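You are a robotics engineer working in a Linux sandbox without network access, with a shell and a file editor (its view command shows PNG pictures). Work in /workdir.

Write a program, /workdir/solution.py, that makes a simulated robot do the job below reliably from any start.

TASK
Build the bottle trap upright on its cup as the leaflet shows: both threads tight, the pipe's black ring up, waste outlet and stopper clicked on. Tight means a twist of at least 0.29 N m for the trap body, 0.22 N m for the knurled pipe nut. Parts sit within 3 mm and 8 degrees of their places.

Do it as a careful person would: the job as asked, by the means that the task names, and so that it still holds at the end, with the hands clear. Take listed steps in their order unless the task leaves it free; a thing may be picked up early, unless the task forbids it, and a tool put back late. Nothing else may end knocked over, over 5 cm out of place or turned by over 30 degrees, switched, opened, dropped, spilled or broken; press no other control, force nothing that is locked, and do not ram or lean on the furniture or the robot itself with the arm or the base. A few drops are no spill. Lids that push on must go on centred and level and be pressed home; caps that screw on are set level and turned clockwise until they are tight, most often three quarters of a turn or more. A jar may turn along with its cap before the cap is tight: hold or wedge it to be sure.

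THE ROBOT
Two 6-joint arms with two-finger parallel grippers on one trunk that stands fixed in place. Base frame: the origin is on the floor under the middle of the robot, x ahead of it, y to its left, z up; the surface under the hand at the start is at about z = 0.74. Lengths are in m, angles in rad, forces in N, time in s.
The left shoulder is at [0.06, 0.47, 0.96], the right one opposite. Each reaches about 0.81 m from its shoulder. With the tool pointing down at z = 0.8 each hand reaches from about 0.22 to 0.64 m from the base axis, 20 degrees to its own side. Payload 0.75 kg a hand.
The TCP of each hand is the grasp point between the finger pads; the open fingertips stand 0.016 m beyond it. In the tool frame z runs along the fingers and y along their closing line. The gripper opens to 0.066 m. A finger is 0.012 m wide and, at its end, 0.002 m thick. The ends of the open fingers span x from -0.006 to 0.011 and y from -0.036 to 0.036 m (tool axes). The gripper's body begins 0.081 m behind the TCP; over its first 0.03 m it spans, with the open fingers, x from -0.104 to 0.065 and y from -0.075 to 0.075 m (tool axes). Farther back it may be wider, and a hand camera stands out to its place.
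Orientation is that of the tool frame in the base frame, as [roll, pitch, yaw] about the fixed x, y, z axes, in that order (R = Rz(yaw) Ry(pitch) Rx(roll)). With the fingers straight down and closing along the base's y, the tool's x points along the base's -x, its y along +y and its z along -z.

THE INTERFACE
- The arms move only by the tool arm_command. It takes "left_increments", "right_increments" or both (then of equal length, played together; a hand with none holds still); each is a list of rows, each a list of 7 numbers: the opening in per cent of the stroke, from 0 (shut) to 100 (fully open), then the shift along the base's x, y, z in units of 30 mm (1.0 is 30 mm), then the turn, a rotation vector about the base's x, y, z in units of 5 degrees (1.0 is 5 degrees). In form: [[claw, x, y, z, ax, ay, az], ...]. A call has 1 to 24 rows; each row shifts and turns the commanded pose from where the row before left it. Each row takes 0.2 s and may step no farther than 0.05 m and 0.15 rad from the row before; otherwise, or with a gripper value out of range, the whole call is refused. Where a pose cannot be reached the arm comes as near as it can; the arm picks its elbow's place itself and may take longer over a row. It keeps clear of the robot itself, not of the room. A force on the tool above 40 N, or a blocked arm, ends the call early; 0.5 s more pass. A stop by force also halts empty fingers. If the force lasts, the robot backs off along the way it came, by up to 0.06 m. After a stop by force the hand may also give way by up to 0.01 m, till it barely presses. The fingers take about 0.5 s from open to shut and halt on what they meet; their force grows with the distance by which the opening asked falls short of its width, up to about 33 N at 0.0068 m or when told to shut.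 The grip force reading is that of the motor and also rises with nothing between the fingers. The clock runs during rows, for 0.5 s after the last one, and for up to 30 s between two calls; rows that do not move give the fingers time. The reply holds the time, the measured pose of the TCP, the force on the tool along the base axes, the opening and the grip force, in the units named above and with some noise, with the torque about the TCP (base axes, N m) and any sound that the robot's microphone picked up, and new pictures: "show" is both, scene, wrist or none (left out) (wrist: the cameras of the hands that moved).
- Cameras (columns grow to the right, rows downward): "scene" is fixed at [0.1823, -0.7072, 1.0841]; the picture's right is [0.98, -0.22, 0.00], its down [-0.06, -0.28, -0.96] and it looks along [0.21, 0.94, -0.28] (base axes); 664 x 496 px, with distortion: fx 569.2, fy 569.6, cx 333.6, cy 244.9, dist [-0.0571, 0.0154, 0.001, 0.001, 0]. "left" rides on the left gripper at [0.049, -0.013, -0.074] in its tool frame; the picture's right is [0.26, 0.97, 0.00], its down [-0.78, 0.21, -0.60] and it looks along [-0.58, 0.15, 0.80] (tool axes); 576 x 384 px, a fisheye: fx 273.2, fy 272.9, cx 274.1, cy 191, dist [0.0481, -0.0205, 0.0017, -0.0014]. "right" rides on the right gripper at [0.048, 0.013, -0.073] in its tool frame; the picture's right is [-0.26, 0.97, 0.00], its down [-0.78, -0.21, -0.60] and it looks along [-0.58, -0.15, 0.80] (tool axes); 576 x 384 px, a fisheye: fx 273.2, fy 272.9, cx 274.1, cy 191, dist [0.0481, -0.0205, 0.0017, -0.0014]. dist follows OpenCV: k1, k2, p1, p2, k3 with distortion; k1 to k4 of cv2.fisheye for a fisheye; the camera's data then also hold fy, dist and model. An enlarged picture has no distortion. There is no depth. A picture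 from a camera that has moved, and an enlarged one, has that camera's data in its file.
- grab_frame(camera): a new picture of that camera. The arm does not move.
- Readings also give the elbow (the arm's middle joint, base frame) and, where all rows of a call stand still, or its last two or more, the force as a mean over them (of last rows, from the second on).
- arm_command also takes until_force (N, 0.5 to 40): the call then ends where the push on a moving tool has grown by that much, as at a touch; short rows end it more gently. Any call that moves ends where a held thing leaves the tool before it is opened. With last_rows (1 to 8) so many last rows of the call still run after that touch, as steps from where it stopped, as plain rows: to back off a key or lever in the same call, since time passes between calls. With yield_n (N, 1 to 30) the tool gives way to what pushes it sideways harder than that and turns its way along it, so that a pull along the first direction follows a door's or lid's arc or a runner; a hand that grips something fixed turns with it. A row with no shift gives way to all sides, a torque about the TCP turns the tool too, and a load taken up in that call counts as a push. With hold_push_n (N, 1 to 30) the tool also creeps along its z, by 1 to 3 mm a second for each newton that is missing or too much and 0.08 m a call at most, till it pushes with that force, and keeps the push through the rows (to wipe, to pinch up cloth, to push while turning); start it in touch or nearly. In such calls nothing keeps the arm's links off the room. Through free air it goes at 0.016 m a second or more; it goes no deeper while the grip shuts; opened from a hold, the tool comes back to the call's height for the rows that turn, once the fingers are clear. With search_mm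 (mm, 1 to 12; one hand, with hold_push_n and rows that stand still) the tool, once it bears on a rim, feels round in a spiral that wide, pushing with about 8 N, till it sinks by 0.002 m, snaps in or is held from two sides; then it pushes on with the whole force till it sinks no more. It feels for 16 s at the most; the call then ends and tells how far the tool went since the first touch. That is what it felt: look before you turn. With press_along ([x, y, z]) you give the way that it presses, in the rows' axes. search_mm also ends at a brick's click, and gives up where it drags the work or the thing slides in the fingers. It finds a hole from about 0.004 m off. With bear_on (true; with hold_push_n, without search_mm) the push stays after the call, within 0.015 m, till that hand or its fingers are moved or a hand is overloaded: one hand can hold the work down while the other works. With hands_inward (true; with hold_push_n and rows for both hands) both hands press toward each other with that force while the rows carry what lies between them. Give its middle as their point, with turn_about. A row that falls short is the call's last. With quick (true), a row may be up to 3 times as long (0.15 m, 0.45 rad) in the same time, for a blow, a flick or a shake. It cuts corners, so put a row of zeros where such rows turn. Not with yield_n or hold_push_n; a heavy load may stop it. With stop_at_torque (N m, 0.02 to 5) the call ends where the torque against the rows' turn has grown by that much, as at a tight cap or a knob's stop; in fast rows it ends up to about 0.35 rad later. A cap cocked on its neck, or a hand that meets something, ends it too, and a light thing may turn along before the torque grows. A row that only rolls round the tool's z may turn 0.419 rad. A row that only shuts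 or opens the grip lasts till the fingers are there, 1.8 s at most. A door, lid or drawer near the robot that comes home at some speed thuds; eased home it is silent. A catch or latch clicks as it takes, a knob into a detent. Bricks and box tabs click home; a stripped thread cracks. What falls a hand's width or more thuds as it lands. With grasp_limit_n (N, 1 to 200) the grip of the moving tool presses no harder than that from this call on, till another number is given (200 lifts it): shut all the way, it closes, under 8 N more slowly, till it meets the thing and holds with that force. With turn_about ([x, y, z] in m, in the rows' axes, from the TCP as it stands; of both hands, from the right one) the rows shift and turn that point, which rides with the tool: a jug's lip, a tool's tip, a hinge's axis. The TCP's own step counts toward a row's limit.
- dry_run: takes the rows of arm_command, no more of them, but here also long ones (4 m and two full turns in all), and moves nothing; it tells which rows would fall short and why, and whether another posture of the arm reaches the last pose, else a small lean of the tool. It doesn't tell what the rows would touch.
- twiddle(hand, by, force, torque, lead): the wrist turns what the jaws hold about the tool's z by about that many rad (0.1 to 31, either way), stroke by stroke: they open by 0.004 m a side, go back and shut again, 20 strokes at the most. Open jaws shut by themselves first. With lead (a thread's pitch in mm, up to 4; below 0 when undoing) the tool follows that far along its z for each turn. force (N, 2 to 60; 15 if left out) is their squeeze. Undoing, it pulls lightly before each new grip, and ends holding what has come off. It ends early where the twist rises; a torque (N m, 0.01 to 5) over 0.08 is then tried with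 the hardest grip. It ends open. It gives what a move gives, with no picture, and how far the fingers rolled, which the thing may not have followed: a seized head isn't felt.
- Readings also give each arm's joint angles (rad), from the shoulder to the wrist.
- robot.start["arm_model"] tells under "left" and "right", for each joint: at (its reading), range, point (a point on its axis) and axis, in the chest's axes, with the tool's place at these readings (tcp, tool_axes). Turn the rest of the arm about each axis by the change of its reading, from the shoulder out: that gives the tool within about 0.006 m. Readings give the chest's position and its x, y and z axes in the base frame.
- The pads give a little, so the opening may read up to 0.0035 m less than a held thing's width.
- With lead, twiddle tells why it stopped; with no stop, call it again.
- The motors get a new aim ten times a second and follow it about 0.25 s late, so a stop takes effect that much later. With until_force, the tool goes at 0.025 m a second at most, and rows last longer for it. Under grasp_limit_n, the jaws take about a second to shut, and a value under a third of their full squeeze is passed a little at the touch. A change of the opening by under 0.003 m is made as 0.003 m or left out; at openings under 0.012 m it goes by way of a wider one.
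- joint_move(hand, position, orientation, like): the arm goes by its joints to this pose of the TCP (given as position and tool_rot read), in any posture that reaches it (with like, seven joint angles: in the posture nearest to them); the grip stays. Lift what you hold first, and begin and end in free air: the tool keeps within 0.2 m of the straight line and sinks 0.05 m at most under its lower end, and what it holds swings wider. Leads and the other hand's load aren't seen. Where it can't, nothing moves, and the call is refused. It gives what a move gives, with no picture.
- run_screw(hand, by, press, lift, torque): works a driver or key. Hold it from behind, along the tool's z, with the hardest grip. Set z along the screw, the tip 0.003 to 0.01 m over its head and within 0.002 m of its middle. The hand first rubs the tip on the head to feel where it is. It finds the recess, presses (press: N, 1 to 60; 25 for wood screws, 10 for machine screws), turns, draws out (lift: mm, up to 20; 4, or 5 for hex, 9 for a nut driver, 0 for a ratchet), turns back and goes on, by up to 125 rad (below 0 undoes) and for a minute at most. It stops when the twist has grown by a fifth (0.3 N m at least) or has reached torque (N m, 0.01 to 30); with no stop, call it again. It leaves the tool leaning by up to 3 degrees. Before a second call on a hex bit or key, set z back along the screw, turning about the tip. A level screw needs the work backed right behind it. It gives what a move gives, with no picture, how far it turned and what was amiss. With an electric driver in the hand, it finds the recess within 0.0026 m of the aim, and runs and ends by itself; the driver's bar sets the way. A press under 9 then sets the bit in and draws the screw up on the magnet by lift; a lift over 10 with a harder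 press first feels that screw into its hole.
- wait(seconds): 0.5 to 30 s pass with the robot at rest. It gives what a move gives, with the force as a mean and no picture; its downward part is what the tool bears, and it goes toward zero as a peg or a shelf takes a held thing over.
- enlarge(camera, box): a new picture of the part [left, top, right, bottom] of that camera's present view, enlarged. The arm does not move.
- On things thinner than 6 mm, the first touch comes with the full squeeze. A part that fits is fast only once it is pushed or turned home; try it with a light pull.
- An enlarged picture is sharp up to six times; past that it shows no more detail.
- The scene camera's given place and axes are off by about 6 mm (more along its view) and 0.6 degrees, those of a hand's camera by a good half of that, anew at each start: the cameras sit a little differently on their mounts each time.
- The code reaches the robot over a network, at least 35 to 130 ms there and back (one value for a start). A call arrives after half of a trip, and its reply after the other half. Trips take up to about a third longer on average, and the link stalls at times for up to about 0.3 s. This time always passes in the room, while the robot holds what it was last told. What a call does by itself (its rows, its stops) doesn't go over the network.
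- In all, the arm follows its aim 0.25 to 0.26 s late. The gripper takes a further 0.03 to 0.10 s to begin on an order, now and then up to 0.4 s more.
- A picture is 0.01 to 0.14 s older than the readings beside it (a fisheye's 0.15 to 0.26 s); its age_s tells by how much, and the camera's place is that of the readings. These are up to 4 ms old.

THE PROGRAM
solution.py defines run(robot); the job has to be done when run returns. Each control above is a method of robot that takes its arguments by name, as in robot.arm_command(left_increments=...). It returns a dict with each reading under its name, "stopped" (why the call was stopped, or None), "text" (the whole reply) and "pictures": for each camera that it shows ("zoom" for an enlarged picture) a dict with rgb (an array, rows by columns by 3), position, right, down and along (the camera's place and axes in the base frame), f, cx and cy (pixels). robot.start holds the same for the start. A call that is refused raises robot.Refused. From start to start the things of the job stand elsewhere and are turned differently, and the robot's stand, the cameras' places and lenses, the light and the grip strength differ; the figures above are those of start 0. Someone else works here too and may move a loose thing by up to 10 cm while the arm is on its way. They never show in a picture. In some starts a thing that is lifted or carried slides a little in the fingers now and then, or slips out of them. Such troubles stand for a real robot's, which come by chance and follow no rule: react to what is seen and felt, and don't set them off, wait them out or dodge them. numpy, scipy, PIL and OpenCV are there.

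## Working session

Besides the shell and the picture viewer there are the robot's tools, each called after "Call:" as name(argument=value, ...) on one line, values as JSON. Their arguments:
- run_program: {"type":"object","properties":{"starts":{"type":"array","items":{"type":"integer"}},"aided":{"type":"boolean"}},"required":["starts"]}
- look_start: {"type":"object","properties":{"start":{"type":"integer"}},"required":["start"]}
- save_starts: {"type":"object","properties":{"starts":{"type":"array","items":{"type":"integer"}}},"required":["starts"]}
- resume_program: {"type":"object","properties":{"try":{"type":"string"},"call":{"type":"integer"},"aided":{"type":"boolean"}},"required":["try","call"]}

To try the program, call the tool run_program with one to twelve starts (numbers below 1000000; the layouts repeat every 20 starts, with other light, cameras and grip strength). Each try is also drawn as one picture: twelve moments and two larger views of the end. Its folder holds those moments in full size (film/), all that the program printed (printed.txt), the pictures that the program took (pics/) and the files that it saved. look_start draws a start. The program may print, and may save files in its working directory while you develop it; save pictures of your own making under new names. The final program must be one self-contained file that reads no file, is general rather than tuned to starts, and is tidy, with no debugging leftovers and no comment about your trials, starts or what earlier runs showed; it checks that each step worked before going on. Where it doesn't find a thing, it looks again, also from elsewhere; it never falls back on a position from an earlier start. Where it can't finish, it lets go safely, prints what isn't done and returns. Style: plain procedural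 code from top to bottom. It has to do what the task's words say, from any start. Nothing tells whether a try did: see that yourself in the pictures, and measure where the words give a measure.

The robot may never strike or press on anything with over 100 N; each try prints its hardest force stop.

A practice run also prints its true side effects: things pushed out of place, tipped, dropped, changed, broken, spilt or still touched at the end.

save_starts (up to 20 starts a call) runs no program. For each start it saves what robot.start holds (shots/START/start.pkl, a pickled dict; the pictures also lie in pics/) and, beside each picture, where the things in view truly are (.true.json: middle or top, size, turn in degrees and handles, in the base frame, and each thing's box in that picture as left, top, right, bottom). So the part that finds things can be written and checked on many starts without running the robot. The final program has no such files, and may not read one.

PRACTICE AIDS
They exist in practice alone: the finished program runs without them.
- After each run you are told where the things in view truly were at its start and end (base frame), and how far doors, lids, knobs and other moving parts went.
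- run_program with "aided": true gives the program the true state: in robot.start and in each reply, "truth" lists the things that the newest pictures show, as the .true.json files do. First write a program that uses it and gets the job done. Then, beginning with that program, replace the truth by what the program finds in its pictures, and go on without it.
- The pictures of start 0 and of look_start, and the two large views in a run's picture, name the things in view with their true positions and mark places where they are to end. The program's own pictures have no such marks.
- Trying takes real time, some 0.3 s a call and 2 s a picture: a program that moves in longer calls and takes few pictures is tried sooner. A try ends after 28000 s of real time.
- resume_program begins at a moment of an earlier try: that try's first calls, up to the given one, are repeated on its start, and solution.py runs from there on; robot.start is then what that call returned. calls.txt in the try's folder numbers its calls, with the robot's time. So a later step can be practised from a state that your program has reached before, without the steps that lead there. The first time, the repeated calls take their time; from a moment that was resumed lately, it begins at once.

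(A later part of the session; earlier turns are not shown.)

```bash
cd /workdir; cat dev/p4_mot.py dev/p5_see.py
```

```text
def call(name, **arguments):
    reply = getattr(state["robot"], name)(**arguments)
    if "left_position" in reply:
        state["reading"] = reply
    if "snap" in str(reply.get("heard")):
        state["snapped"] = True
    return reply


def reading(hand, name):
    return state["reading"][hand + "_" + name]


def set_up_arm(hand):
    start = state["robot"].start
    model, chest, picture = start["arm_model"][hand], np.array(start["chest position"]), start["pictures"][hand]
    axes = np.delete(model["axis"], 2, 0)
    tool = Rotation.from_euler("xyz", start[hand + "_tool_rot"]).as_matrix()
    arms[hand] = {
        "home": np.delete(model["at"], 2), "range": np.delete(model["range"], 2, 0),
        "points": np.delete(model["point"], 2, 0) + chest, "axes": axes / np.linalg.norm(axes, axis=1)[:, None],
        "tcp": model["tcp"] + chest, "tool": nearest_rotation(np.transpose(model["tool_axes"])),
        "spin": np.sign(axes[5] @ model["tool_axes"][2]), "offset": np.zeros(6), "shift": np.zeros(3),
        "lag": np.r_[SAG, FRICTION], "doubt": np.diag([3e-3] * 6 + [1e-3] * 6) ** 2, "opening": WIDE, "held": None,
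        "lens": {"size": picture["rgb"].shape[1::-1], **{key: picture[key] for key in ("model", "dist", "f", "fy", "cx", "cy")}},
        "eye": tool.T @ (np.array(picture["position"]) - start[hand + "_position"]),
        "eye_axes": nearest_rotation(tool.T @ np.transpose([picture["right"], picture["down"], picture["along"]])),
    }


def forward(hand, q):
    """Tool position, tool axes and Jacobian as the robot reckons them at these joint angles."""
    arm = arms[hand]
    rotation, shift, axes, points = np.eye(3), np.zeros(3), [], []
    for point, axis, step in zip(arm["points"], arm["axes"], turn(arm["axes"] * (q - arm["home"])[:, None])):
        axes.append(rotation @ axis)
        points.append(rotation @ point + shift)
        shift = shift + rotation @ (point - step @ point)
        rotation = rotation @ step
    tcp = rotation @ arm["tcp"] + shift
    return tcp, rotation @ arm["tool"], np.vstack([np.cross(axes, tcp - np.array(points)).T, np.transpose(axes)])


def joints(hand):
    """The joint readings, sharpened by the reading of the tool's pose."""
    q = np.delete(reading(hand, "joint angles"), 2)
    tcp, tool, jacobian = forward(hand, q)
    error = np.r_[reading(hand, "position") - tcp, turn_between(tool, Rotation.from_euler("xyz", reading(hand, "tool_rot")).as_matrix())]
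    weighted = jacobian.T * [16, 16, 16, 1, 1, 1]
    return q + np.linalg.solve(weighted @ jacobian + np.eye(6), weighted @ error)


def pose(hand, q=None, point=TCP):
    """Where a point of the tool truly is, the tool's true axes, and the Jacobian of that point."""
    tcp, tool, jacobian = forward(hand, (joints(hand) if q is None else q) + arms[hand]["offset"])
    jacobian[:3] += np.cross(jacobian[3:].T, tool @ point).T
    return tcp + arms[hand]["shift"] + tool @ point, tool, jacobian


def solve(hand, q, point, axis, goal, goal_axis=UP):
    """Joint angles that bring a point and an axis of the tool to their goals, the wrist's roll kept."""
    q = np.array(q, float)
    for _ in range(30):
        at, tool, jacobian = pose(hand, q, point)
        a = np.vstack([jacobian[:3, :5], 0.3 * np.cross(jacobian[3:, :5].T, tool @ axis).T])
        step = np.linalg.solve(a.T @ a + 1e-4 * np.eye(5), a.T @ np.r_[goal - at, 0.3 * (goal_axis - tool @ axis)])
        q[:5] += step * min(1, 0.4 / (np.abs(step).max() + 1e-12))
        q[2] = max(q[2], 0.2)
        if np.abs(step).max() < 3e-5:
            break
    return q


def lag_terms(hand, q, way):
    lever = np.ones(6)
    lever[1] = -forward(hand, q)[2][2, 1] / 0.45
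    return np.hstack([np.diag(lever), np.diag(-way * lever)])


def command_for(hand, q, way=np.zeros(6)):
    """The command under which the joints, moving this way, come to rest at q."""
    return q - lag_terms(hand, q, way) @ arms[hand]["lag"]


def anchor(hand):
    """Make the commanded pose known by a joint move to where the arm is."""
    q = command_for(hand, joints(hand))
    tcp, tool, _ = forward(hand, q)
    call("joint_move", hand=hand, position=tcp.tolist(), orientation=Rotation.from_matrix(tool).as_euler("xyz").tolist(), like=np.insert(q, 2, 0).tolist())
    arms[hand]["command"] = q


def play(hand, commands):
    """Send commanded joint angles as rows of tool increments."""
    arm = arms[hand]
    claw = float(np.clip(arm["opening"] / WIDE * 100, 0, 100))
    rows, reached = [], []
    last = arm["command"]
    before = forward(hand, last)
    for command in commands:
        goal = forward(hand, command)
        count = int(max(np.linalg.norm(goal[0] - before[0]) / 0.04, np.linalg.norm(turn_between(before[1], goal[1])) / 0.14)) + 1
        for k in range(1, count + 1):
            reached.append(last + (command - last) * k / count)
            after = forward(hand, reached[-1])
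            rows.append([claw, *((after[0] - before[0]) / 0.03).tolist(), *(np.degrees(turn_between(before[1], after[1])) / 5).tolist()])
            before = after
        last = command
    for first in range(0, len(rows), 24):
        reply = call("arm_command", **{hand + "_increments": rows[first:first + 24]}, show="none")
        arm["command"] = reached[min(first + 24, len(rows)) - 1]
        if reply["stopped"]:
            arm["command"] = joints(hand)
            raise RuntimeError(f"the {hand} arm was stopped: {reply['stopped']}")


def follow(hand, path, learn=True):
    """Lead the joints along a path, commanding each ahead by its sag and friction, and learn these from where they land."""
    arm, begin, commands = arms[hand], joints(hand), []
    mark, way = begin, np.zeros(6)
    for q, ahead in zip(path, path[1:] + path[-1:]):
        moving = np.abs(ahead - mark) > 0.001
        mark, way = np.where(moving, q, mark), np.where(moving, np.sign(ahead - mark), way)
        commands.append(command_for(hand, q, way))
    play(hand, commands + commands[-1:])
    now = joints(hand)
    moved = (way != 0) & (np.abs(now - begin) > 0.001)
    if learn and moved.any():
        jacobian = forward(hand, now)[2] / SCATTER[:, None]
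        scatter = np.linalg.inv(jacobian.T @ jacobian + np.eye(6) / 0.03 ** 2)
        travel = np.abs(now - begin)[:5].max()
        arm["doubt"][:6, :6] += scatter * (0.05 + 4 * travel) + np.eye(6) * (0.006 * travel) ** 2
        arm["doubt"][6:, 6:] += np.eye(6) * (0.002 * travel) ** 2
        terms = lag_terms(hand, now, way)[moved]
        gain = arm["doubt"] @ terms.T @ np.linalg.inv(terms @ arm["doubt"] @ terms.T + scatter[moved][:, moved] + np.eye(moved.sum()) * 0.0007 ** 2)
        arm["lag"] += gain @ np.clip(now - path[-1], -0.02, 0.02)[moved]
        arm["doubt"] -= gain @ terms @ arm["doubt"]


def upright(tilt):
    """The vertical in tool axes when the fingers point outward by this angle."""
    return np.array([-math.sin(tilt), 0, -math.cos(tilt)])


def plan(hand, q, point, axis, goal, roll=None, speed=0.03):
    """Joint angles along a straight way of a point of the tool, starting and ending gently."""
    at, tool, _ = pose(hand, q, point)
    swing = Rotation.align_vectors([UP], [tool @ axis])[0].as_rotvec()
    first_roll = q[5]
    spin = 0 if roll is None else roll * arms[hand]["spin"] - arms[hand]["offset"][5] - q[5]
    count = int(1.5 * max(np.linalg.norm(goal - at) / speed, np.linalg.norm(swing) / 0.1, abs(spin) / 0.13)) + 2
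    path = []
    for share in np.arange(1, count + 1) / count:
        share = share * share * (3 - 2 * share)
        q = solve(hand, np.r_[q[:5], first_roll + share * spin], point, axis, at + share * (goal - at), turn(share * swing) @ tool @ axis)
        path.append(q)
    return path


def move(hand, point, axis, goal, roll=None, speed=0.03, learn=True):
    """Bring a point of the tool straight to its goal, with an axis of the tool upright."""
    follow(hand, plan(hand, joints(hand), point, axis, goal, roll, speed), learn)


def settle(hand, point, axis, goal, within=0.0012, within_height=0.0015, tries=3):
    """Correct the place of a point of the tool until it is near enough."""
    for _ in range(tries):
        error = goal - pose(hand, None, point)[0]
        if math.hypot(*error[:2]) < within and abs(error[2]) < within_height:
            break
        move(hand, point, axis, goal, speed=0.008)


def retreat(hand, distance):
    at, tool, _ = pose(hand)
    move(hand, TCP, tool.T @ UP, at - tool[:, 2] * distance, speed=0.02)


def set_grip(hand, opening):
    arms[hand]["opening"] = opening
    play(hand, [command_for(hand, joints(hand))] * 5)


def pushing(hand, q, force):
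    """The command under which the tool, resting on something at q, presses straight down with this force."""
    at, tool, jacobian = pose(hand, q)
    down = solve(hand, q, TCP, tool.T @ UP, at - UP * 0.01) - q
    return command_for(hand, q, np.where(np.abs(down) > 0.003, np.sign(down), 0)) - force * jacobian[2] / STIFFNESS


def rolled(hand, command, angle):
    return command + np.r_[np.zeros(5), arms[hand]["spin"] * angle]


def other(hand):
    return HANDS[1 - HANDS.index(hand)]


def reach(hand, at):
    return np.linalg.norm(at[..., :2] - arms[hand]["points"][0, :2], axis=-1)


def outward(hand, at):
    return unit(np.r_[(at - arms[hand]["points"][0])[:2], 0])


def leaning(hand, at, tilt):
    """The axes of a tool at this place whose fingers point down and, by this angle, away from the shoulder."""
    out = outward(hand, at)
    return np.transpose([-out * math.cos(tilt) - UP * math.sin(tilt), np.cross(UP, out), out * math.sin(tilt) - UP * math.cos(tilt)])


def hand_points(hand):
    """Points spread over a hand and what it holds, in tool axes."""
    fingers = np.vstack([FINGER, (FINGER[:-4] + FINGER[4:]) / 2]) + [0, reading(hand, "finger_gap") / 2, 0]
    points = [HAND_BODY, fingers, fingers * [1, -1, 1]]
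    held = arms[hand]["held"]
    for name, base, axis in solids(held) if held else ():
        e1, e2 = across(axis, UP)
        radius, height = EXTENTS[name]
        points.append([base + z * axis + radius * (math.cos(angle) * e1 + math.sin(angle) * e2) for z in np.linspace(0, height, 4) for angle in np.arange(8) * math.pi / 4])
    return np.vstack(points)


def clearance(points, obstacles):
    """How far these points keep from the robot's trunk and from some things."""
    gaps = [np.linalg.norm(np.maximum(points[:, ::2] - TRUNK_EDGE, 0), axis=1).min()]
    for name, base, axis in (solid for thing in obstacles for solid in solids(thing)):
        radius, height = EXTENTS[name]
        along = (points - base) @ axis
        sideways = np.linalg.norm(points - base - along[:, None] * axis, axis=1)
        gaps.append(np.hypot(np.maximum(sideways - radius, 0), np.maximum(np.abs(along - height / 2) - height / 2, 0)).min())
    return min(gaps)


def path_clearance(hand, path, obstacles):
    """For each pose of a path, how far a hand keeps from the trunk, the other hand and some things."""
    at, tool, _ = pose(other(hand))
    theirs, own = at + hand_points(other(hand)) @ tool.T, hand_points(hand)
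    gaps = []
    for q in path:
        at, tool, _ = pose(hand, q)
        points = at + own @ tool.T
        gaps.append(min(clearance(points, obstacles), cdist(points, theirs).min()))
    return np.array(gaps)


def travel(hand, point, axis, goal, roll=0.0):
    """Like move, but over whatever stands in the straight way."""
    q = joints(hand)
    at, tool, _ = pose(hand, q, point)
    ways = []
    for rise in (None, 0.0, 0.03, 0.06, 0.1, 0.15):
        path = [q]
        if rise is not None:
            top = max(at[2], goal[2]) + rise
            path += plan(hand, q, point, tool.T @ UP, np.r_[at[:2], top])
            path += plan(hand, path[-1], point, axis, np.r_[goal[:2], top], roll)
        path += plan(hand, path[-1], point, axis, goal, roll)
        gaps = path_clearance(hand, path, things.values())
        ways.append((gaps.min(), path[1:]))
        if gaps.min() > min(0.02, 0.8 * gaps[0], 0.8 * gaps[-1]):
            break
    follow(hand, max(ways, key=lambda way: way[0])[1])


def placed(thing, origin, axes):
    """A thing given in a frame, in the frame in which that one has this origin and these axes."""
    return {**thing, "base": origin + axes @ thing["base"], "axis": axes @ thing["axis"]}


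def in_tool(hand, thing):
    at, tool, _ = pose(hand)
    return placed(thing, -tool.T @ at, tool.T)


def in_room(hand, thing):
    return placed(thing, *pose(hand)[:2])


def standing(name, base):
    return {"parts": {name: 0.0}, "base": base, "axis": UP}


def hand_view(hand, picture, q=None):
    """A hand's picture with the true place of its camera and of the fingers that may hide something in it."""
    fingers = []
    for owner in (other(hand), hand):
        at, tool, _ = pose(owner, q if owner == hand else None)
        fingers += [(at + side * tool[:, 1] * reading(owner, "finger_gap") / 2, tool * [1, side, 1]) for side in (-1, 1)]
    return make_view(picture, at + tool @ arms[hand]["eye"], tool @ arms[hand]["eye_axes"], fingers)


def look_at(hand, centre, radius):
    """An enlarged view of a ball in the room from a hand's camera."""
    at, tool, _ = pose(hand)
    lens = {**arms[hand]["lens"], "at": at + tool @ arms[hand]["eye"], "axes": tool @ arms[hand]["eye_axes"]}
    half = int(np.clip(lens["f"] * math.atan(radius / np.linalg.norm(centre - lens["at"])), 40, 150))
    u, v = np.clip(project(lens, centre), half, np.array(lens["size"]) - half).astype(int).tolist()
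    return hand_view(hand, call("enlarge", camera=hand, box=[u - half, v - half, u + half, v + half])["pictures"]["zoom"])


def look(hand, thing, margin):
    height = height_of(thing)
    return look_at(hand, thing["base"] + thing["axis"] * height / 2, math.hypot(height / 2, 0.028) + margin)


def calibrate_mount(hand):
    picture = call("enlarge", camera=hand, box=[140, 60, 420, 340])["pictures"]["zoom"]
    eye, match = find_mount(picture, arms[hand]["eye"], arms[hand]["eye_axes"], reading(hand, "finger_gap"))
    if match > 0.7:
        arms[hand]["eye"] = eye
    return match > 0.7


def calibrate_joints():
    """Fit the offsets of the joint readings so that all sightings of standing parts agree, upright and at their heights."""
    marks = sorted({sighting["mark"] for sighting in sightings})
    spread = np.array(([0.03, 0.015, 0.015, 0.05, 0.04, 0.05] + [0.002] * 3) * 2)
    places = np.zeros((len(marks), 2))
    for round_ in range(4):
        rows = [np.eye(18, 18 + 2 * len(marks)) / spread[:, None]]
        errors = [-np.concatenate([arms[hand][key] for hand in HANDS for key in ("offset", "shift")]) / spread]
        for sighting in sightings:
            at, tool, jacobian = pose(sighting["hand"], sighting["q"], sighting["point"])
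            axis, first, mark = tool @ sighting["axis"], 9 * HANDS.index(sighting["hand"]), marks.index(sighting["mark"])
            row = np.zeros((5, 18 + 2 * len(marks)))
            row[:3, first:first + 9] = np.hstack([jacobian[:3], np.eye(3)])
            row[3:, first:first + 6] = np.cross(jacobian[3:].T, axis).T[:2]
            row[:2, 18 + 2 * mark:20 + 2 * mark] = -np.eye(2)
            error = (np.r_[places[mark], sighting["height"], 0, 0] - np.r_[at, axis[:2]]) / sighting["spread"]
            weight = 1 / np.sqrt(1 + (error / 2.5) ** 2) if round_ else np.ones(5)
            rows.append(row * (weight / sighting["spread"])[:, None])
            errors.append(error * weight)
        step = np.linalg.lstsq(np.vstack(rows), np.concatenate(errors), rcond=None)[0]
        places += step[18:].reshape(-1, 2)
        for hand, part in zip(HANDS, (step[:9], step[9:18])):
            arms[hand]["offset"] += part[:6]
            arms[hand]["shift"] += part[6:]


def note(hand, name, found, same):
    """Keep the place of a standing thing, and learn the arms' offsets from it; same tells that it has not moved since it was last noted."""
    local, height = in_tool(hand, found), height_of(found)
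    point = local["base"] + height * local["axis"]
    distance = np.linalg.norm(point - arms[hand]["eye"])
    mark = things[name]["seen"]["mark"] if same and "seen" in things[name] else len(sightings)
    sighting = {
        "hand": hand, "q": joints(hand), "local": local, "point": point, "axis": local["axis"], "mark": mark, "height": FLOORS[name] + height,
        "spread": np.array([0.0003 + 0.005 * distance] * 2 + [(0.0006 if name == "cup" else 0.0015) + 0.008 * distance] + [0.005 if height > 0.03 else 0.01] * 2),
    }
    things[name] = {"parts": found["parts"], "seen": sighting}
    if abs(found["base"][2] - FLOORS[name]) < 0.035:
        sightings.append(sighting)
        calibrate_joints()
    for thing in things.values():
        if "seen" in thing:
            now = placed(thing["seen"]["local"], *pose(thing["seen"]["hand"], thing["seen"]["q"])[:2])
            thing.update(base=now["base"], axis=now["axis"])


def recognise(hand, name, guess, span, depth):
    """A thing as a hand's camera sees it near a guessed place, or None if it is not there."""
    view = look(hand, guess, span)
    neighbours = [thing for key, thing in things.items() if key != name and np.linalg.norm(thing["base"] - guess["base"]) < 0.12]
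    found = fit(view, guess, neighbours, span, depth)
    if len(guess["parts"]) > 1:
        return found if found["match"] > 0.45 else None
    if found["match"] < 0.58 or not colour_fits(view, found, neighbours):
        return None
    for rival in LOOKALIKES.get(name, ()):
        if found["match"] < 0.75 and fit(view, standing(rival, found["base"]), neighbours, 0.02, 0.02)["match"] > found["match"]:
            return None
    return found


def see(hand, name, span=0.012, still=0.01):
    """Look at a thing where it was last seen; gives how far off it is, or None if it is not there."""
    guess = things[name]
    found = recognise(hand, name, guess, span, min(span, 0.02))
    if found is None:
        return None
    off = np.linalg.norm(found["base"] - guess["base"])
    note(hand, name, found, off < still)
    return off


def overlook(hand, spot):
    """Take a hand to where its camera has a wide view round a spot on the table, and take a picture."""
    spot = np.r_[spot[:2], TABLE]
    back = np.clip(reach(hand, spot) - 0.25, -0.05, 0.17)
    travel(hand, TCP, upright(math.atan((back + 0.065) / 0.34) - 0.27), spot - outward(hand, spot) * back + UP * 0.28)
    return call("grab_frame", camera=hand)["pictures"][hand]


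def search(hand, picture, name, parts, spot):
    """Find a thing in a wide picture that a hand has just taken, and make sure of it by an enlarged one."""
    model = {"parts": parts, "base": UP * FLOORS[name], "axis": UP}
    taken = [thing["base"][:2] for key, thing in things.items() if key != name]
    free = [place for place in candidates(hand_view(hand, picture), model, spot) if all(np.linalg.norm(place[:2] - base) > 0.035 for base in taken)]
    for place in free[:3]:
        found = recognise(hand, name, {**model, "base": place}, 0.02, 0.024)
        if found is not None:
            note(hand, name, found, False)
            return True
    return False


def find_again(hand, name, parts, last):
    """Search for a thing that is not where it was, first round its last place."""
    things.pop(name, None)
    for spot in [last[:2] + step for step in ([0, 0], [-0.06, 0.08], [-0.06, -0.08], [0.08, 0])] + list(SURVEY[hand]):
        if reach(hand, np.array(spot)) < 0.76 and search(hand, overlook(hand, spot), name, parts, spot):
            return
    raise LookupError(f"the {name} is not to be found")


def survey():
    """Find all parts and both trays, and tie the two arms together by the cup."""
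    for hand in HANDS:
        names, shots = [name for name in GRIPS if GRIPS[name]["hand"] == hand], []
        for count, spot in enumerate(SURVEY[hand]):
            if count >= 2 and all(name in things for name in names):
                break
            shots.append((overlook(hand, spot), joints(hand)))
            for name in names:
                if name not in things:
                    search(hand, shots[-1][0], name, {name: 0.0}, spot)
                elif name != "cup" and count == 1 and in_sight(hand_view(hand, shots[-1][0]), things[name]["base"] + 0.03 * np.eye(3), []).all():
                    see(hand, name, 0.02, 0.03)
        missing = [name for name in names if name not in things]
        if missing:
            raise LookupError(f"the {missing[0]} is not to be found")
        state[hand + " shots"] = shots
    for hand in HANDS:
        overlook(hand, things["cup"]["base"])
    for hand in HANDS:
        if see(hand, "cup", 0.03, 0.05) is None:
            find_again(hand, "cup", {"cup": 0.0}, things["cup"]["base"])
    state["trays"] = [
        find_tray([hand_view(hand, *shot) for shot in state.pop(hand + " shots")], np.mean([things[name]["base"] for name in GRIPS if GRIPS[name]["hand"] == hand and name != "cup"], 0))
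        for hand in HANDS
    ]
```

```bash
cd /workdir; cat dev/p6_job.py
```

```text
def set_up(robot):
    state.clear()
    things.clear()
    sightings.clear()
    state.update(robot=robot, reading=robot.start)
    for hand in HANDS:
        set_up_arm(hand)
    for hand in HANDS:
        anchor(hand)
        calibrate_mount(hand)


def holder_points(site):
    tool = leaning("right", site, HOLD_TILT)
    return site + UP * HOLD_HEIGHT + (hand_points("right") - HOLD_POINT) @ tool.T


def choose_site(gone):
    """The place on the bare table that both arms reach best, with room for the hand that holds the cup once these parts are gone."""
    here = things["cup"]["base"]
    grid = np.stack(np.meshgrid(np.arange(0.32, 0.56, 0.004), np.arange(-0.1, 0.32, 0.004), TABLE), -1).reshape(-1, 3)
    sites = np.vstack([np.r_[here[:2], TABLE], grid])
    cost = np.maximum(reach("right", sites) - 0.13, reach("left", sites)) + 0.1 * np.linalg.norm(sites - here, axis=1)
    cost[0] -= 0.012
    free = sites[:, 0] > 0.03 + min(middle[0] - np.abs(axes[:, 0]) @ TRAY_HALF for middle, axes in state["trays"])
    for middle, axes in state["trays"]:
        free &= np.linalg.norm(np.maximum(np.abs((sites - middle) @ axes.T) - TRAY_HALF, 0), axis=1) > 0.04
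    loose = {name: thing for name, thing in things.items() if name != "cup"}
    for thing in loose.values():
        free &= np.linalg.norm(sites - thing["base"], axis=1) > 0.08
    for site in sites[free][np.argsort(cost[free])]:
        if clearance(holder_points(site), [thing for name, thing in loose.items() if name not in gone]) > 0.012:
            return site
    return sites[0]


def watch(hand, height):
    """Take an open hand to its post beside the trap, from where it sees this height from the side."""
    foot = things["cup"]["base"]
    post = foot + UP * max(height + 0.025, 0.11) - outward(hand, foot) * (0.13 if hand == "left" else 0.17)
    points = hand_points(hand) @ leaning(hand, post, 0.55).T
    while clearance(post + points, things.values()) < 0.02 and post[2] < TABLE + 0.26:
        post = post + UP * 0.02
    arms[hand]["opening"] = WIDE
    if np.linalg.norm(pose(hand)[0] - post) > 0.03 or reading(hand, "finger_gap") < WIDE - 0.005:
        travel(hand, TCP, upright(0.55), post)


def find_trap(hand, height):
    """See the trap from a hand's post, and search for it if it is not where it was."""
    watch(hand, height)
    if see(hand, "cup", 0.015, 0.004) is None:
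        find_again(hand, "cup", things["cup"]["parts"], things["cup"]["base"])
        watch(hand, height)
        see(hand, "cup")


def gauge(part, trap, eyes, span, trust):
    """Where a part's foot lies from the trap's foot as these hands see it, and the part as the first of them sees it."""
    rise = part["base"][2] - trap["base"][2]
    centre = trap["base"] + UP * np.clip(height_of(trap), rise, rise + height_of(part))
    weight = np.diag([trust, trust, 0.002])
    total, views, first = weight @ (part["base"] - trap["base"]), 0, None
    for hand in eyes:
        view = look_at(hand, centre, 0.05)
        upper = fit(view, part, [trap], span, 0.004, 0.04)
        lower = fit(view, trap, [upper], span, 0.004, 0.02)
        if upper["match"] < 0.47 or (next(iter(part["parts"])) != "pipe" and not colour_fits(view, upper, [lower])):
            continue
        if hand == eyes[0]:
            first = upper
        if lower["match"] > 0.42:
            offset, ray = upper["base"] - lower["base"], unit(upper["base"] - view["at"])
            across_ray = np.eye(3) - 0.97 * np.outer(ray, ray)
            weight, total, views = weight + across_ray, total + across_ray @ (offset + (offset @ lower["axis"]) * (UP - lower["axis"])), views + 1
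    return (np.linalg.solve(weight, total) if views else None), first


def grip_of(name):
    """How a thing is held; the trap is taken by the body's neck once that is on."""
    parts = things[name]["parts"]
    if name == "cup" and "body" in parts:
        return {**GRIPS["body"], "height": parts["body"] + GRIPS["body"]["height"]}
    return GRIPS[name]


def best_tilt(name):
    """The tilt of the right hand that leaves it room at a part and lets it reach over the trap."""
    grip, merits = GRIPS[name], {}
    at = things[name]["base"] + UP * grip["height"]
    over = things["cup"]["base"] + UP * (height_of(things["cup"]) + 0.02 + grip["height"])
    for tilt in np.radians([45, 50, 40, 35, 30]):
        points = at + (hand_points("right") - grip["point"]) @ leaning("right", at, tilt).T
        room = min(clearance(points, [thing for key, thing in things.items() if key != name]), points[:len(HAND_BODY), 2].min() - TRAY_RIM)
        elbow = solve("right", joints("right"), np.array(grip["point"]), upright(tilt), over)[2]
        merits[tilt] = min(room / 0.012, 1) + min((elbow - 0.2) / 0.3, 1)
    return max(merits, key=merits.get)


def holds(hand, gap):
    return abs(reading(hand, "finger_gap") - gap) < min(0.004, 0.6 * gap)


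def approach(name, grip, axis):
    """Bring the open fingers round a thing, looking at it on the way; tells whether it stayed in its place."""
    hand, point = grip["hand"], np.array(grip["point"])
    tilt = math.atan2(-axis[0], -axis[2])
    for back, span, stray in ((0.11, 0.03, 0.04), (0.04, 0.012, 0.012)):
        thing = things[name]
        goal = thing["base"] + thing["axis"] * grip["height"]
        arms[hand]["opening"] = WIDE if back > 0.1 or tilt else grip["open"]
        travel(hand, point, axis, goal - leaning(hand, goal, tilt)[:, 2] * back)
        off = see(hand, name, span)
        if off is None:
            find_again(hand, name, thing["parts"], thing["base"])
        if off is None or off > stray:
            return False
    goal = things[name]["base"] + things[name]["axis"] * grip["height"]
    move(hand, point, axis, goal, speed=0.01)
    settle(hand, point, axis, goal)
    return True


def take(name):
    """Pick a thing up and find out how it sits in the fingers."""
    for _ in range(5):
        grip = grip_of(name)
        hand, axis = grip["hand"], upright(best_tilt(name) if grip["hand"] == "right" else 0.0)
        if not approach(name, grip, axis):
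            continue
        set_grip(hand, 0.0)
        if holds(hand, grip["gap"]):
            break
        set_grip(hand, grip["open"])
        retreat(hand, 0.05)
    else:
        raise LookupError(f"the {name} could not be gripped")
    thing = things.pop(name)
    thing.pop("seen", None)
    arms[hand].update(held=in_tool(hand, thing), grip=grip, origin=thing["base"])
    check_hold(hand, 0.005)
    move(hand, arms[hand]["held"]["base"], axis, thing["base"] + UP * 0.025, speed=0.015)
    check_hold(hand, 0.008)


def check_hold(hand, span):
    """Make sure that a thing is still in the fingers, and see where it is in them."""
    if not holds(hand, arms[hand]["grip"]["gap"]):
        raise RuntimeError(f"the {hand} hand has lost what it held")
    guess = in_room(hand, arms[hand]["held"])
    found = fit(look(hand, guess, span), guess, (), span, 0.004)
    if found["match"] > 0.5:
        arms[hand]["held"] = in_tool(hand, found)


def carry(hand, foot, speed=None, learn=True):
    """Bring the foot of what a hand holds to a place, upright."""
    held = arms[hand]["held"]
    if speed is None:
        travel(hand, held["base"], held["axis"], foot)
    else:
        move(hand, held["base"], held["axis"], foot, speed=speed, learn=learn)


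def release(hand):
    set_grip(hand, arms[hand]["grip"]["open"])
    thing, arms[hand]["held"] = in_room(hand, arms[hand]["held"]), None
    return thing


def put_down(hand, foot):
    """Stand what a hand holds on the table or a tray."""
    carry(hand, foot + UP * 0.025)
    check_hold(hand, 0.008)
    carry(hand, foot + UP * 0.005, 0.01)
    carry(hand, foot - UP * 0.0015, 0.004, False)
    thing = release(hand)
    things[next(iter(thing["parts"]))] = {"parts": thing["parts"], "base": np.r_[thing["base"][:2], foot[2]], "axis": UP}
    retreat(hand, 0.05)


def recover(hand):
    """After a mishap, get a hand clear, and find again what it has lost."""
    arm = arms[hand]
    if arm["held"] and holds(hand, arm["grip"]["gap"]):
        carry(hand, in_room(hand, arm["held"])["base"] + UP * 0.02, 0.01)
        return
    lost = release(hand) if arm["held"] else set_grip(hand, WIDE)
    retreat(hand, 0.05)
    if lost:
        arm["opening"] = WIDE
        find_again(hand, next(iter(lost["parts"])), lost["parts"], lost["base"])


def shift_trap(gone):
    """Move the cup, with what is screwed on it, to where both hands can work on it."""
    for _ in range(4):
        site = choose_site(gone)
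        if np.linalg.norm(site - things["cup"]["base"]) < 0.015:
            return
        try:
            watch("right", 0.15)
            take("cup")
            put_down("left", site)
            find_trap("left", height_of(things["cup"]))
        except RuntimeError:
            recover("left")
            if arms["left"]["held"]:
                put_down("left", site)


def set_on(name):
    """Centre a held part over the trap by both cameras, lower it on and let it go."""
    hand, at = GRIPS[name]["hand"], FITS_AT[name]
    foot, deep = things["cup"]["base"], max(at["release"], at["mouth"] - 0.0055)
    carry(hand, foot + UP * (height_of(things["cup"]) + 0.02))
    sunk, span = False, 0.012
    for _ in range(12):
        if not holds(hand, GRIPS[name]["gap"]):
            raise RuntimeError(f"the {hand} hand has lost the {name}")
        offset, seen = gauge(in_room(hand, arms[hand]["held"]), things["cup"], (hand, other(hand)), span, 0.02)
        if seen:
            arms[hand]["held"] = in_tool(hand, seen)
        if offset is None and not sunk:
            raise RuntimeError(f"the {name} is not seen over the trap")
        miss = math.inf if offset is None else math.hypot(*offset[:2])
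        if sunk and miss < (0.001 if at["mouth"] - deep < 0.002 else 0.0025) and offset[2] < max(deep + 0.0015, (deep + at["mouth"]) / 2):
            break
        if not sunk:
            foot = in_room(hand, arms[hand]["held"])["base"] - offset
        sunk, span = not sunk and miss < 0.0015 and offset[2] < at["mouth"] + 0.008, 0.005
        held = arms[hand]["held"]
        if sunk:
            path = plan(hand, joints(hand), held["base"], held["axis"], foot + UP * (at["mouth"] + 0.002), speed=0.004)
            follow(hand, path + plan(hand, path[-1], held["base"], held["axis"], foot + UP * deep, speed=0.003), False)
        else:
            carry(hand, foot + UP * (at["mouth"] + 0.005), 0.008)
            settle(hand, held["base"], held["axis"], foot + UP * (at["mouth"] + 0.005), 0.001, 0.002, 2)
    else:
        raise RuntimeError(f"the {name} would not go on")
    if deep > at["release"]:
        carry(hand, in_room(hand, arms[hand]["held"])["base"] - offset + UP * at["release"], 0.007, False)
    release(hand)
    things["cup"]["parts"] = {**things["cup"]["parts"], name: at["rest"]}
    retreat(hand, 0.05)


def trap_without(*names):
    trap = things["cup"]
    return {"parts": {name: height for name, height in trap["parts"].items() if name not in names}, "base": trap["base"], "axis": trap["axis"]}


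def inspect(name, eyes, height, span):
    """The offset of a part on the trap from the trap's foot, and the part as it is seen."""
    trap = trap_without(name, "washer") if name == "nut" else trap_without(name)
    return gauge(standing(name, trap["base"] + trap["axis"] * height), trap, eyes, span, 0.1)


def seated(name):
    """Whether a part that was let go has come to rest in its place; if not, it is found again."""
    hand, at = GRIPS[name]["hand"], FITS_AT[name]
    watch(hand, at["mouth"])
    for height in np.linspace(at["rest"], at["mouth"], 2 + int((at["mouth"] - at["rest"]) / 0.022)):
        offset, seen = inspect(name, (hand, other(hand)), height, 0.012)
        if offset is not None:
            break
    if offset is not None and offset[2] < at["rest"] + at["slack"] and math.hypot(*offset[:2]) < 0.003:
        if name in THREADS:
            things["cup"]["parts"][name] = offset[2]
        return True
    things["cup"] = trap_without(name)
    if offset is None:
        find_again(hand, name, {name: 0.0}, things["cup"]["base"])
    else:
        things[name] = seen or standing(name, things["cup"]["base"] + offset)
    return False


def add(name):
    """Put a part on the trap."""
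    hand = GRIPS[name]["hand"]
    for _ in range(5):
        try:
            find_trap(other(hand), FITS_AT[name]["mouth"])
            if not arms[hand]["held"]:
                take(name)
            set_on(name)
            if seated(name):
                see(hand, "cup", 0.01, 0.0)
                return
        except RuntimeError:
            recover(hand)
    raise LookupError(f"the {name} could not be put on")


def over_trap(point, height, roll):
    """Bring the left fingertips over the trap's axis at this height; gives the foot of that axis as their camera sees it."""
    trap = things["cup"]
    travel("left", point, upright(0), trap["base"] + UP * height, roll)
    level = min(height, height_of(trap)) - 0.01
    found = fit(look_at("left", trap["base"] + UP * level, 0.05), trap, (), 0.007, 0.004, 0.02)
    return np.r_[(found["base"] + found["axis"] * level)[:2], found["base"][2]] if found["match"] > 0.42 else trap["base"]


def grip_top(name, roll):
    """Take the body by its neck, or the nut, from above; gives the joint angles at which the left hand is upright there."""
    foot = things["cup"]["parts"][name]
    goal = over_trap(TIPS, foot + EXTENTS[name][1] + 0.004, roll) + UP * (foot + THREADS[name]["height"])
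    move("left", TIPS, upright(0), goal, speed=0.008)
    settle("left", TIPS, upright(0), goal, 0.001)
    set_grip("left", 0.0)
    if not holds("left", THREADS[name]["gap"]):
        raise RuntimeError(f"the {name} is not between the fingers")
    return solve("left", joints("left"), TIPS, upright(0), pose("left", None, TIPS)[0])


def leave_top():
    things["cup"] = {"parts": things["cup"]["parts"], "base": np.r_[pose("left", None, TIPS)[0][:2], TABLE], "axis": UP}
    set_grip("left", WIDE)
    retreat("left", 0.02)


def twist(name, angle, force):
    """Turn a part clockwise while pressing the trap on the table, whose friction keeps the cup still until the thread is snug."""
    command = pushing("left", grip_top(name, -STROKE / 2), force)
    count = int(angle / 0.13) + 1
    play("left", [rolled("left", command, angle * np.clip(step / count, 0, 1)) for step in range(-1, count + 4)])
    leave_top()


def turns_left(name):
    """The angle that a thread has still to go, from the part's height."""
    parts = things["cup"]["parts"]
    offset = inspect(name, ("right",), parts[name], 0.007)[0]
    if offset is None:
        raise RuntimeError(f"the {name} is not seen on the trap")
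    parts[name] = offset[2]
    return (offset[2] - FITS_AT[name]["home"]) / PITCH * 2 * math.pi


def run_down(name):
    """Turn a part until its thread is snug."""
    left, stalls = turns_left(name), 0
    for _ in range(10):
        angle, before = min(STROKE, max(left, 0) + 1.2), left
        twist(name, angle, 14 if name == "body" else 12)
        left = turns_left(name)
        stalls = stalls + 1 if before - left < 0.3 * angle else 0
        if (left < 1.5 and angle > before + 0.7) or (stalls > 1 and left < 5):
            return
    raise RuntimeError(f"the {name} does not run down its thread")


def aim_spout():
    """Spin the snug trap until its spout points away from the hand that is to hold the cup."""
    for _ in range(3):
        trap = things["cup"]
        view = look("right", trap, 0.02)
        trap = fit(view, trap, (), 0.007, 0.004, 0.02)
        body = {**standing("body", trap["base"] + trap["axis"] * trap["parts"]["body"]), "axis": trap["axis"]}
        away = outward("right", trap["base"])
        angle = (find_spout(view, body, []) - math.atan2(away[1], away[0]) - 0.3) % (2 * math.pi)
        if angle < 1.0 or angle > 2 * math.pi - 0.9:
            return
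        twist("nut" if "nut" in trap["parts"] else "body", angle, 7)
    raise RuntimeError("the spout could not be turned away")


def hold_cup():
    axis = upright(HOLD_TILT)
    for back in (0.13, 0.055):
        goal = things["cup"]["base"] + UP * HOLD_HEIGHT
        travel("right", HOLD_POINT, axis, goal - leaning("right", goal, HOLD_TILT)[:, 2] * back)
        if see("right", "cup", 0.01, 0.004) is None and back > 0.1:
            raise RuntimeError("the trap is not seen")
    goal = things["cup"]["base"] + UP * HOLD_HEIGHT
    move("right", HOLD_POINT, axis, goal, speed=0.01)
    settle("right", HOLD_POINT, axis, goal, 0.0015, 0.002)
    set_grip("right", 0.0)
    if not holds("right", 2 * PROFILES["cup"][2, 0]):
        raise RuntimeError("the cup is not between the fingers")


def free_roll(name):
    """The roll of the left wrist from which it can turn a little way without meeting the hand that holds the cup."""
    goal = things["cup"]["base"] + UP * (things["cup"]["parts"][name] + THREADS[name]["height"])
    rolls = np.arange(-2.9, 2.95, 0.1)
    q = solve("left", np.r_[joints("left")[:5], 0], TIPS, upright(0), goal)
    gaps = path_clearance("left", [rolled("left", np.r_[q[:5], -arms["left"]["offset"][5]], roll) for roll in rolls], [])
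    return rolls[np.argmax([gaps[k:k + 7].min() for k in range(len(rolls) - 7)])]


def tighten(name):
    """Hold the cup and twist a snug part home; gives the greatest twist that the wrist read."""
    goal = THREADS[name]["twist"] + 0.12
    retreat("left", 0.08)
    hold_cup()
    roll, peak = free_roll(name), 0.0
    for _ in range(2):
        command, angle, torque = pushing("left", grip_top(name, roll), 4), 0.0, 0.0
        while angle < 0.6 and torque < goal:
            angle += np.clip((goal + 0.03 - torque) / 4, 0.012, 0.07)
            play("left", [rolled("left", command, angle)] * 4)
            torque = abs(reading("left", "moment")[2])
            peak = max(peak, torque)
        play("left", [command_for("left", joints("left"))] * 2)
        leave_top()
        if peak >= goal:
            break
    retreat("left", 0.08)
    set_grip("right", WIDE)
    retreat("right", 0.09)
    return peak


def screw(name):
    """Screw the body or the nut tight."""
    for _ in range(3):
        try:
            find_trap("right", FITS_AT[name]["home"])
            run_down(name)
            aim_spout()
            if tighten(name) > THREADS[name]["twist"] + 0.06:
                things["cup"]["parts"][name] = FITS_AT[name]["home"]
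                return
        except RuntimeError:
            for hand in HANDS:
                recover(hand)
    raise LookupError(f"the {name} could not be screwed tight")


def press(name):
    """Press a part straight down with the left fingertips until it clicks."""
    point, at = np.array([0.0034, 0, 0.016]), FITS_AT[name]
    top = at["rest"] + EXTENTS[name][1]
    for _ in range(3):
        state["snapped"] = False
        try:
            find_trap("right", at["mouth"])
            arms["left"]["opening"] = CLICKS[name]
            goal = over_trap(point, top + 0.025, 0.0) + UP * top
            move("left", point, upright(0), goal + UP * 0.004, speed=0.01)
            settle("left", point, upright(0), goal + UP * 0.004, 0.001, 0.002)
            move("left", point, upright(0), goal, speed=0.004, learn=False)
            q = solve("left", joints("left"), point, upright(0), np.r_[goal[:2], pose("left", None, point)[0][2]])
            for force in range(4, 49, 4):
                play("left", [pushing("left", q, force)] * 4)
                if state["snapped"]:
                    break
        except RuntimeError:
            pass
        retreat("left", 0.04)
        if state["snapped"]:
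            things["cup"]["parts"][name] = at["home"]
            return
    raise LookupError(f"the {name} did not click")


def clear_hands():
    """Put back what a hand still holds, and take both hands away."""
    for hand, side in zip(HANDS, (1, -1)):
        try:
            if arms[hand]["held"]:
                put_down(hand, arms[hand]["origin"])
            elif reading(hand, "grasp_force") > 5:
                set_grip(hand, WIDE)
                retreat(hand, 0.06)
            arms[hand]["opening"] = WIDE
            travel(hand, TCP, upright(0.2), np.array([0.3, 0.33 * side, 1.04]))
        except RuntimeError as trouble:
            print(f"Not clear: {trouble}.")


def run(robot):
    set_up(robot)
    steps = [
        ("find the parts", survey), ("stand the cup between the arms", shift_trap, ()), ("put on the seal", add, "seal"),
        ("put on the body", add, "body"), ("screw the body tight", screw, "body"), ("bring the trap into reach", shift_trap, ("pipe", "nut")),
        ("put in the pipe", add, "pipe"), ("put on the washer", add, "washer"), ("put on the nut", add, "nut"), ("screw the nut tight", screw, "nut"),
        ("put on the outlet", add, "outlet"), ("click the outlet home", press, "outlet"), ("put in the sieve", add, "sieve"),
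        ("put on the stopper", add, "stopper"), ("click the stopper home", press, "stopper"),
    ]
    while steps:
        _, action, *arguments = steps[0]
        try:
            action(*arguments)
        except (LookupError, RuntimeError, robot.Refused) as trouble:
            print(f"Stopped because {trouble}. Not done: {', '.join(step[0] for step in steps)}.")
            break
        steps.pop(0)
    else:
        print("The bottle trap is built.")
    clear_hands()
```

```bash
cd /workdir; cat dev/dbg.py dev/mk.sh dev/showfits.py dev/sheet.py dev/lib.py dev/sim.py
```

```text
import pickle,copy,base64,time,traceback
np.set_printoptions(precision=1, suppress=True, linewidth=220)
TRUE={'cup':'trap cup','seal':'cup seal','washer':'pipe washer','body':'trap body','pipe':'inlet pipe','nut':'knurled pipe nut','outlet':'waste outlet','sieve':'hair sieve','stopper':'mushroom stopper'}
LOG=[]; FITS=[]; MOVES=[]; TRACE=[]; DEV={'n':0,'truth':{},'t0':time.time(),'depth':0}; _call=call; _fit=fit; _follow=follow
def log(*a): TRACE.append(f"{DEV['n']:4d} "+'  '*DEV['depth']+' '.join(str(x) for x in a))
def call(name, **kw):
    r=_call(name, **kw); DEV['n']+=1
    LOG.append(dict(n=DEV['n'],name=name,kw=kw,r={k:v for k,v in r.items() if k not in('pictures','text')},cmd={h:arms[h].get('command') for h in arms}))
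    if r.get('truth'): DEV['truth'].update({t['name']:{**t,'n':DEV['n']} for t in r['truth']})
    if r['stopped']: log('STOP',r['stopped'])
    extra=[l for l in r['text'].split('\n') if l and not l.startswith(('left_','right_','t:','chest','left joints','right joints','stops so far')) and name not in('enlarge','grab_frame')]
    if extra: log('TEXT',extra)
    return r
def true_base(n):
    t=DEV['truth'].get(TRUE[n])
    if t is None: return np.zeros(3)
    y=np.radians(t['yaw']); return np.array([*t['centre'][:2],t['foot_top_z'][0]])-heading(y)*0.0135*(n=='body')
def truth_of(n):
    t=DEV['truth'].get(TRUE[n]); return '' if t is None else f"[{n} {true_base(n)*1e3} yaw {t['yaw']} tilt {t['tilt']} @{t['n']}]"
def slim(t): return {k:v for k,v in t.items() if k!='seen'}
def fit(view,thing,others=(),*a,**kw):
    t=_fit(view,thing,others,*a,**kw); v={k:w for k,w in view.items() if k not in('smooth','rgb')}
    v['rgb']=FITS[-1]['view']['rgb'] if FITS and FITS[-1]['n']==DEV['n'] else cv2.imencode('.jpg',view['rgb'],[1,93])[1].tobytes()
    FITS.append(dict(n=DEV['n'],view=v,guess=slim(thing),thing=slim(t),others=[slim(o) for o in others],a=a,kw=kw)); n=list(t['parts'])
    log(f"fit {n[0]}{'+'+n[-1] if len(n)>1 else ''} base {t['base']*1e3} moved {(t['base']-thing['base'])*1e3} axis {np.degrees(t['axis'][:2])} m {t['match']:.2f}",truth_of(n[0]))
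    return t
def follow(hand,path,learn=True):
    b=joints(hand); lag=arms[hand]['lag'].copy(); c0=arms[hand]['command'].copy(); _follow(hand,path,learn); err=pose(hand)[0]-pose(hand,path[-1])[0]
    MOVES.append(dict(n=DEV['n'],hand=hand,begin=b,path=np.array(path),now=joints(hand),lag=lag,cmd0=c0,cmd=arms[hand]['command'].copy(),learn=learn,held=arms[hand].get('held') is not None,err=err))
    log(f"{hand} -> {pose(hand)[0]*1e3} rows {len(path)} err {err*1e3} q {np.degrees(joints(hand)).round()} F {reading(hand,'force')}")
def rep(h,tag=''):
    p,R,_=pose(h); log(f"{tag} {h} tcp={p*1e3} lag={((joints(h)-arms[h]['command'])*1e3).round(0)} F={reading(h,'force')} M={reading(h,'moment')} gap={reading(h,'finger_gap')} grip={reading(h,'grasp_force')}")
def brief(x):
    if isinstance(x,np.ndarray): return str(x*1e3) if x.size<=3 else 'array'
    if isinstance(x,dict): return '{'+'+'.join(x['parts'])+'}' if 'parts' in x else '{}'
    if isinstance(x,(tuple,list)): return '('+', '.join(brief(y) for y in x)+')'
    return f'{x:.4f}' if isinstance(x,float) else str(x)
def checkpoint(name):
    log('CHECKPOINT',name,DEV['n'])
    pickle.dump(dict(dev={**DEV,'depth':0},state={k:v for k,v in state.items() if k not in('robot','reading')},reading={k:v for k,v in state['reading'].items() if k!='pictures'},arms=arms,sightings=sightings,things=things),open(f"ck_{DEV['n']:04d}_{name}.pkl",'wb'))
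def traced(name,after=None,ck=False):
    if name not in globals(): return
    f=globals()[name]
    def g(*a,**k):
        if ck and DEV['depth']==0: checkpoint(name+'_'+'_'.join(x for x in a if isinstance(x,str)))
        log(f"> {name}{brief(a)} t={state.get('reading',{}).get('t')} real={time.time()-DEV['t0']:.0f}"); DEV['depth']+=1
        try: r=f(*a,**k)
        except Exception as e: log('EXC',repr(e), traceback.format_exc() if type(e) not in (RuntimeError,LookupError) else ''); raise
        finally: DEV['depth']-=1
        if r is not None: log(f'< {name}',brief(r))
        if after: after(*a)
        return r
    globals()[name]=g
def show_things(*a):
    for n,t in things.items(): log(f"   {n} {t['base']*1e3} err {(t['base']-true_base(n))*1e3}")
    for h in HANDS: log('   offsets',h,np.degrees(arms[h]['offset']),arms[h]['shift']*1e3)
def save():
    open('trace.txt','w').write('\n'.join(TRACE)+'\n')
    pickle.dump(dict(log=LOG,moves=MOVES,fits=FITS,arms=arms,sightings=sightings,things=things,trays=state.get('trays')),open('log.pkl','wb'))
def restore(robot):
    d=pickle.loads(base64.b64decode(RESUME)); state.update(d['state'],robot=robot,reading=d['reading']); arms.update(d['arms']); sightings[:]=d['sightings']; things.update(d['things']); DEV.update(d['dev'],t0=time.time())
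traced('survey',show_things,True)
for name in ('shift_trap','add','screw','press'): traced(name,None,True)
for name in ('find_again','search','choose_site','take','set_on','gauge','seated','tighten','grip_top','hold_cup','watch','inspect','best_tilt','recover','find_spout','calibrate_mount','find_trap','approach','put_down','twist','turns_left','run_down','aim_spout','free_roll','clear_hands'): traced(name)
_play=play
def play(h,cs):
    _play(h,cs)
    if len(cs)==4 and np.allclose(cs[0],cs[3]): rep(h,'step')
_set_grip=set_grip
def set_grip(h,o):
    _set_grip(h,o); rep(h,f'grip {o}')
_run=globals().get('run')
def run(robot):
    try: (main if 'main' in globals() else _run)(robot)
    except Exception: log(traceback.format_exc()); raise
    finally: save(); print('real',round(time.time()-DEV['t0']))
#!/bin/bash
# mk.sh [-r checkpoint.pkl] extra files...   (p1..p6 always first)
cd /workdir; R=""; if [ "$1" = "-r" ]; then R=$2; shift; shift; fi
cat dev/p1_geo.py dev/p2_shapes.py dev/p3_vis.py dev/p4_mot.py dev/p5_see.py dev/p6_job.py "$@" > solution.py
if [ -n "$R" ]; then echo "RESUME='$(base64 -w0 $R)'" >> solution.py; python3 -c "import pickle;print('resume at call',pickle.load(open('$R','rb'))['dev']['n'])"; fi
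python3 -m py_compile solution.py
exec(open('/workdir/dev/lib.py').read())
def load(run):
    d=pickle.load(open(glob.glob(f'/workdir/runs/{run}/log.pkl')[0],'rb'))
    for f in d['fits']:
        if isinstance(f['view']['rgb'],bytes): f['view']['rgb']=cv2.imdecode(np.frombuffer(f['view']['rgb'],np.uint8),1)
    return d
if __name__=='__main__':
    # showfits.py RUNGLOB cols n1 n2 lo-hi ...
    d=load(sys.argv[1]); cols=int(sys.argv[2]); G={}; R=[[int(x) for x in a.split('-')] for a in sys.argv[3:]]
    for f in d['fits']:
        if any(r[0]<=f['n']<=r[-1] for r in R): G.setdefault(f['n'],{})[tuple(f['thing']['parts'])]=f
    sheet([overlay(next(iter(g.values()))['view'],[f['thing'] for f in g.values()]) for g in G.values()],cols,min(480,1600//cols),labels=[f"{n} "+' '.join(f"{list(f['thing']['parts'])[-1]} {f['thing']['match']:.2f}" for f in g.values()) for n,g in G.items()])
import cv2, numpy as np, sys
def sheet(ims,cols,w,out='view/a.png',labels=None):
    t=[]
    for k,i in enumerate(ims):
        if isinstance(i,str): i=cv2.imread(i)
        i=cv2.resize(i,(w,int(round(i.shape[0]*w/i.shape[1]))),interpolation=cv2.INTER_AREA if i.shape[1]>w else cv2.INTER_CUBIC)
        if labels: cv2.putText(i,str(labels[k]),(4,16),0,0.5,(0,0,0),3); cv2.putText(i,str(labels[k]),(4,16),0,0.5,(0,255,255),1)
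        t.append(i)
    rows=[]
    for k in range(0,len(t),cols):
        h=max(i.shape[0] for i in t[k:k+cols]); r=np.zeros((h,w*cols,3),np.uint8)
        for j,i in enumerate(t[k:k+cols]): r[:i.shape[0],j*w:j*w+w]=i
        rows.append(r)
    cv2.imwrite(out,np.vstack(rows))
if __name__=='__main__':
    fs=sys.argv[3:]; sheet(fs,int(sys.argv[1]),int(sys.argv[2]),labels=[f.split('/')[-1][:-4] for f in fs])
# dev loader: exec this to get the program's functions plus helpers
import sys,pickle,json,os,glob; sys.path.insert(0,'/workdir/dev')
from sheet import sheet
from param_shapes import SYM,TRUE,FIXED
NAME={v:k for k,v in TRUE.items()}
for f in ('p1_geo','p2_shapes','p3_vis'):
    if os.path.exists(f'/workdir/dev/{f}.py'): exec(open(f'/workdir/dev/{f}.py').read())
np.set_printoptions(precision=2, suppress=True, linewidth=220)
def nominal(h):
    s=-1 if h=='left' else 1
    return np.array([48.4,12.8*s,-74.1])/1e3,nearest_rotation(np.array([[-0.2555*s,0.9667,0],[-0.776,-0.2055*s,-0.596],[-0.5765,-0.1525*s,0.803]]).T)
def overlay(view,things,sc=1,crop=None):
    im=cv2.resize(view['rgb'][...,::-1].copy(),None,fx=sc,fy=sc,interpolation=cv2.INTER_CUBIC); allp=[]
    for k,t in enumerate(things):
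        pts,_=outline(view,t,0.0015,[o for o in things if o is not t]); px=(project(view,pts)+0.5)*sc-0.5; allp.append(px)
        for u,v in px: cv2.circle(im,(int(u*16),int(v*16)),14,[(0,0,255),(0,200,0),(255,0,255)][k%3],-1,cv2.LINE_AA,4)
    if crop and len(px:=np.vstack(allp)):
        c=(px.min(0)+px.max(0))/2; r=int((px.max(0)-px.min(0)).max()/2+12*sc); im=cv2.getRectSubPix(im,(2*r,2*r),(float(c[0]),float(c[1])))
    return im
def pose_of(r,h): return np.array(r[h+'_position']),Rotation.from_euler('xyz',r[h+'_tool_rot']).as_matrix()
def hand_view(pic,r,h,eye):
    p,R=pose_of(r,h); g=r[h+'_finger_gap']
    return make_view(pic,p+R@eye,R@nominal(h)[1],[(p+R[:,1]*s*g/2,R*[1,s,1]) for s in (-1,1)])
# offline kinematics: exec after lib.py
import types
for f in ('p4_mot','p5_see'): exec(open(f'/workdir/dev/{f}.py').read())
def sim_start(k):
    s=pickle.load(open(f'/workdir/shots/{k}/start.pkl','rb')); state.update(robot=types.SimpleNamespace(start=s),reading=s,lenses={h:s['pictures'][h] for h in HANDS})
    for h in HANDS: set_up_arm(h)
def layout(k):
    S=pickle.load(open(glob.glob(f'/workdir/runs/02[56]_start{k}/survey.pkl')[0],'rb'))[-1]['truth']; out={}
    for n in TRUE:
        if TRUE[n] not in S: continue
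        t=S[TRUE[n]]; y=np.radians(t['yaw']); s=np.array([np.cos(y),np.sin(y),0]); out[n]=dict(parts={n:0.},base=np.array([*t['centre'][:2],t['foot_top_z'][0]])-s*0.0135*(n=='body'),axis=UP,spout=s)
    return out,S
```

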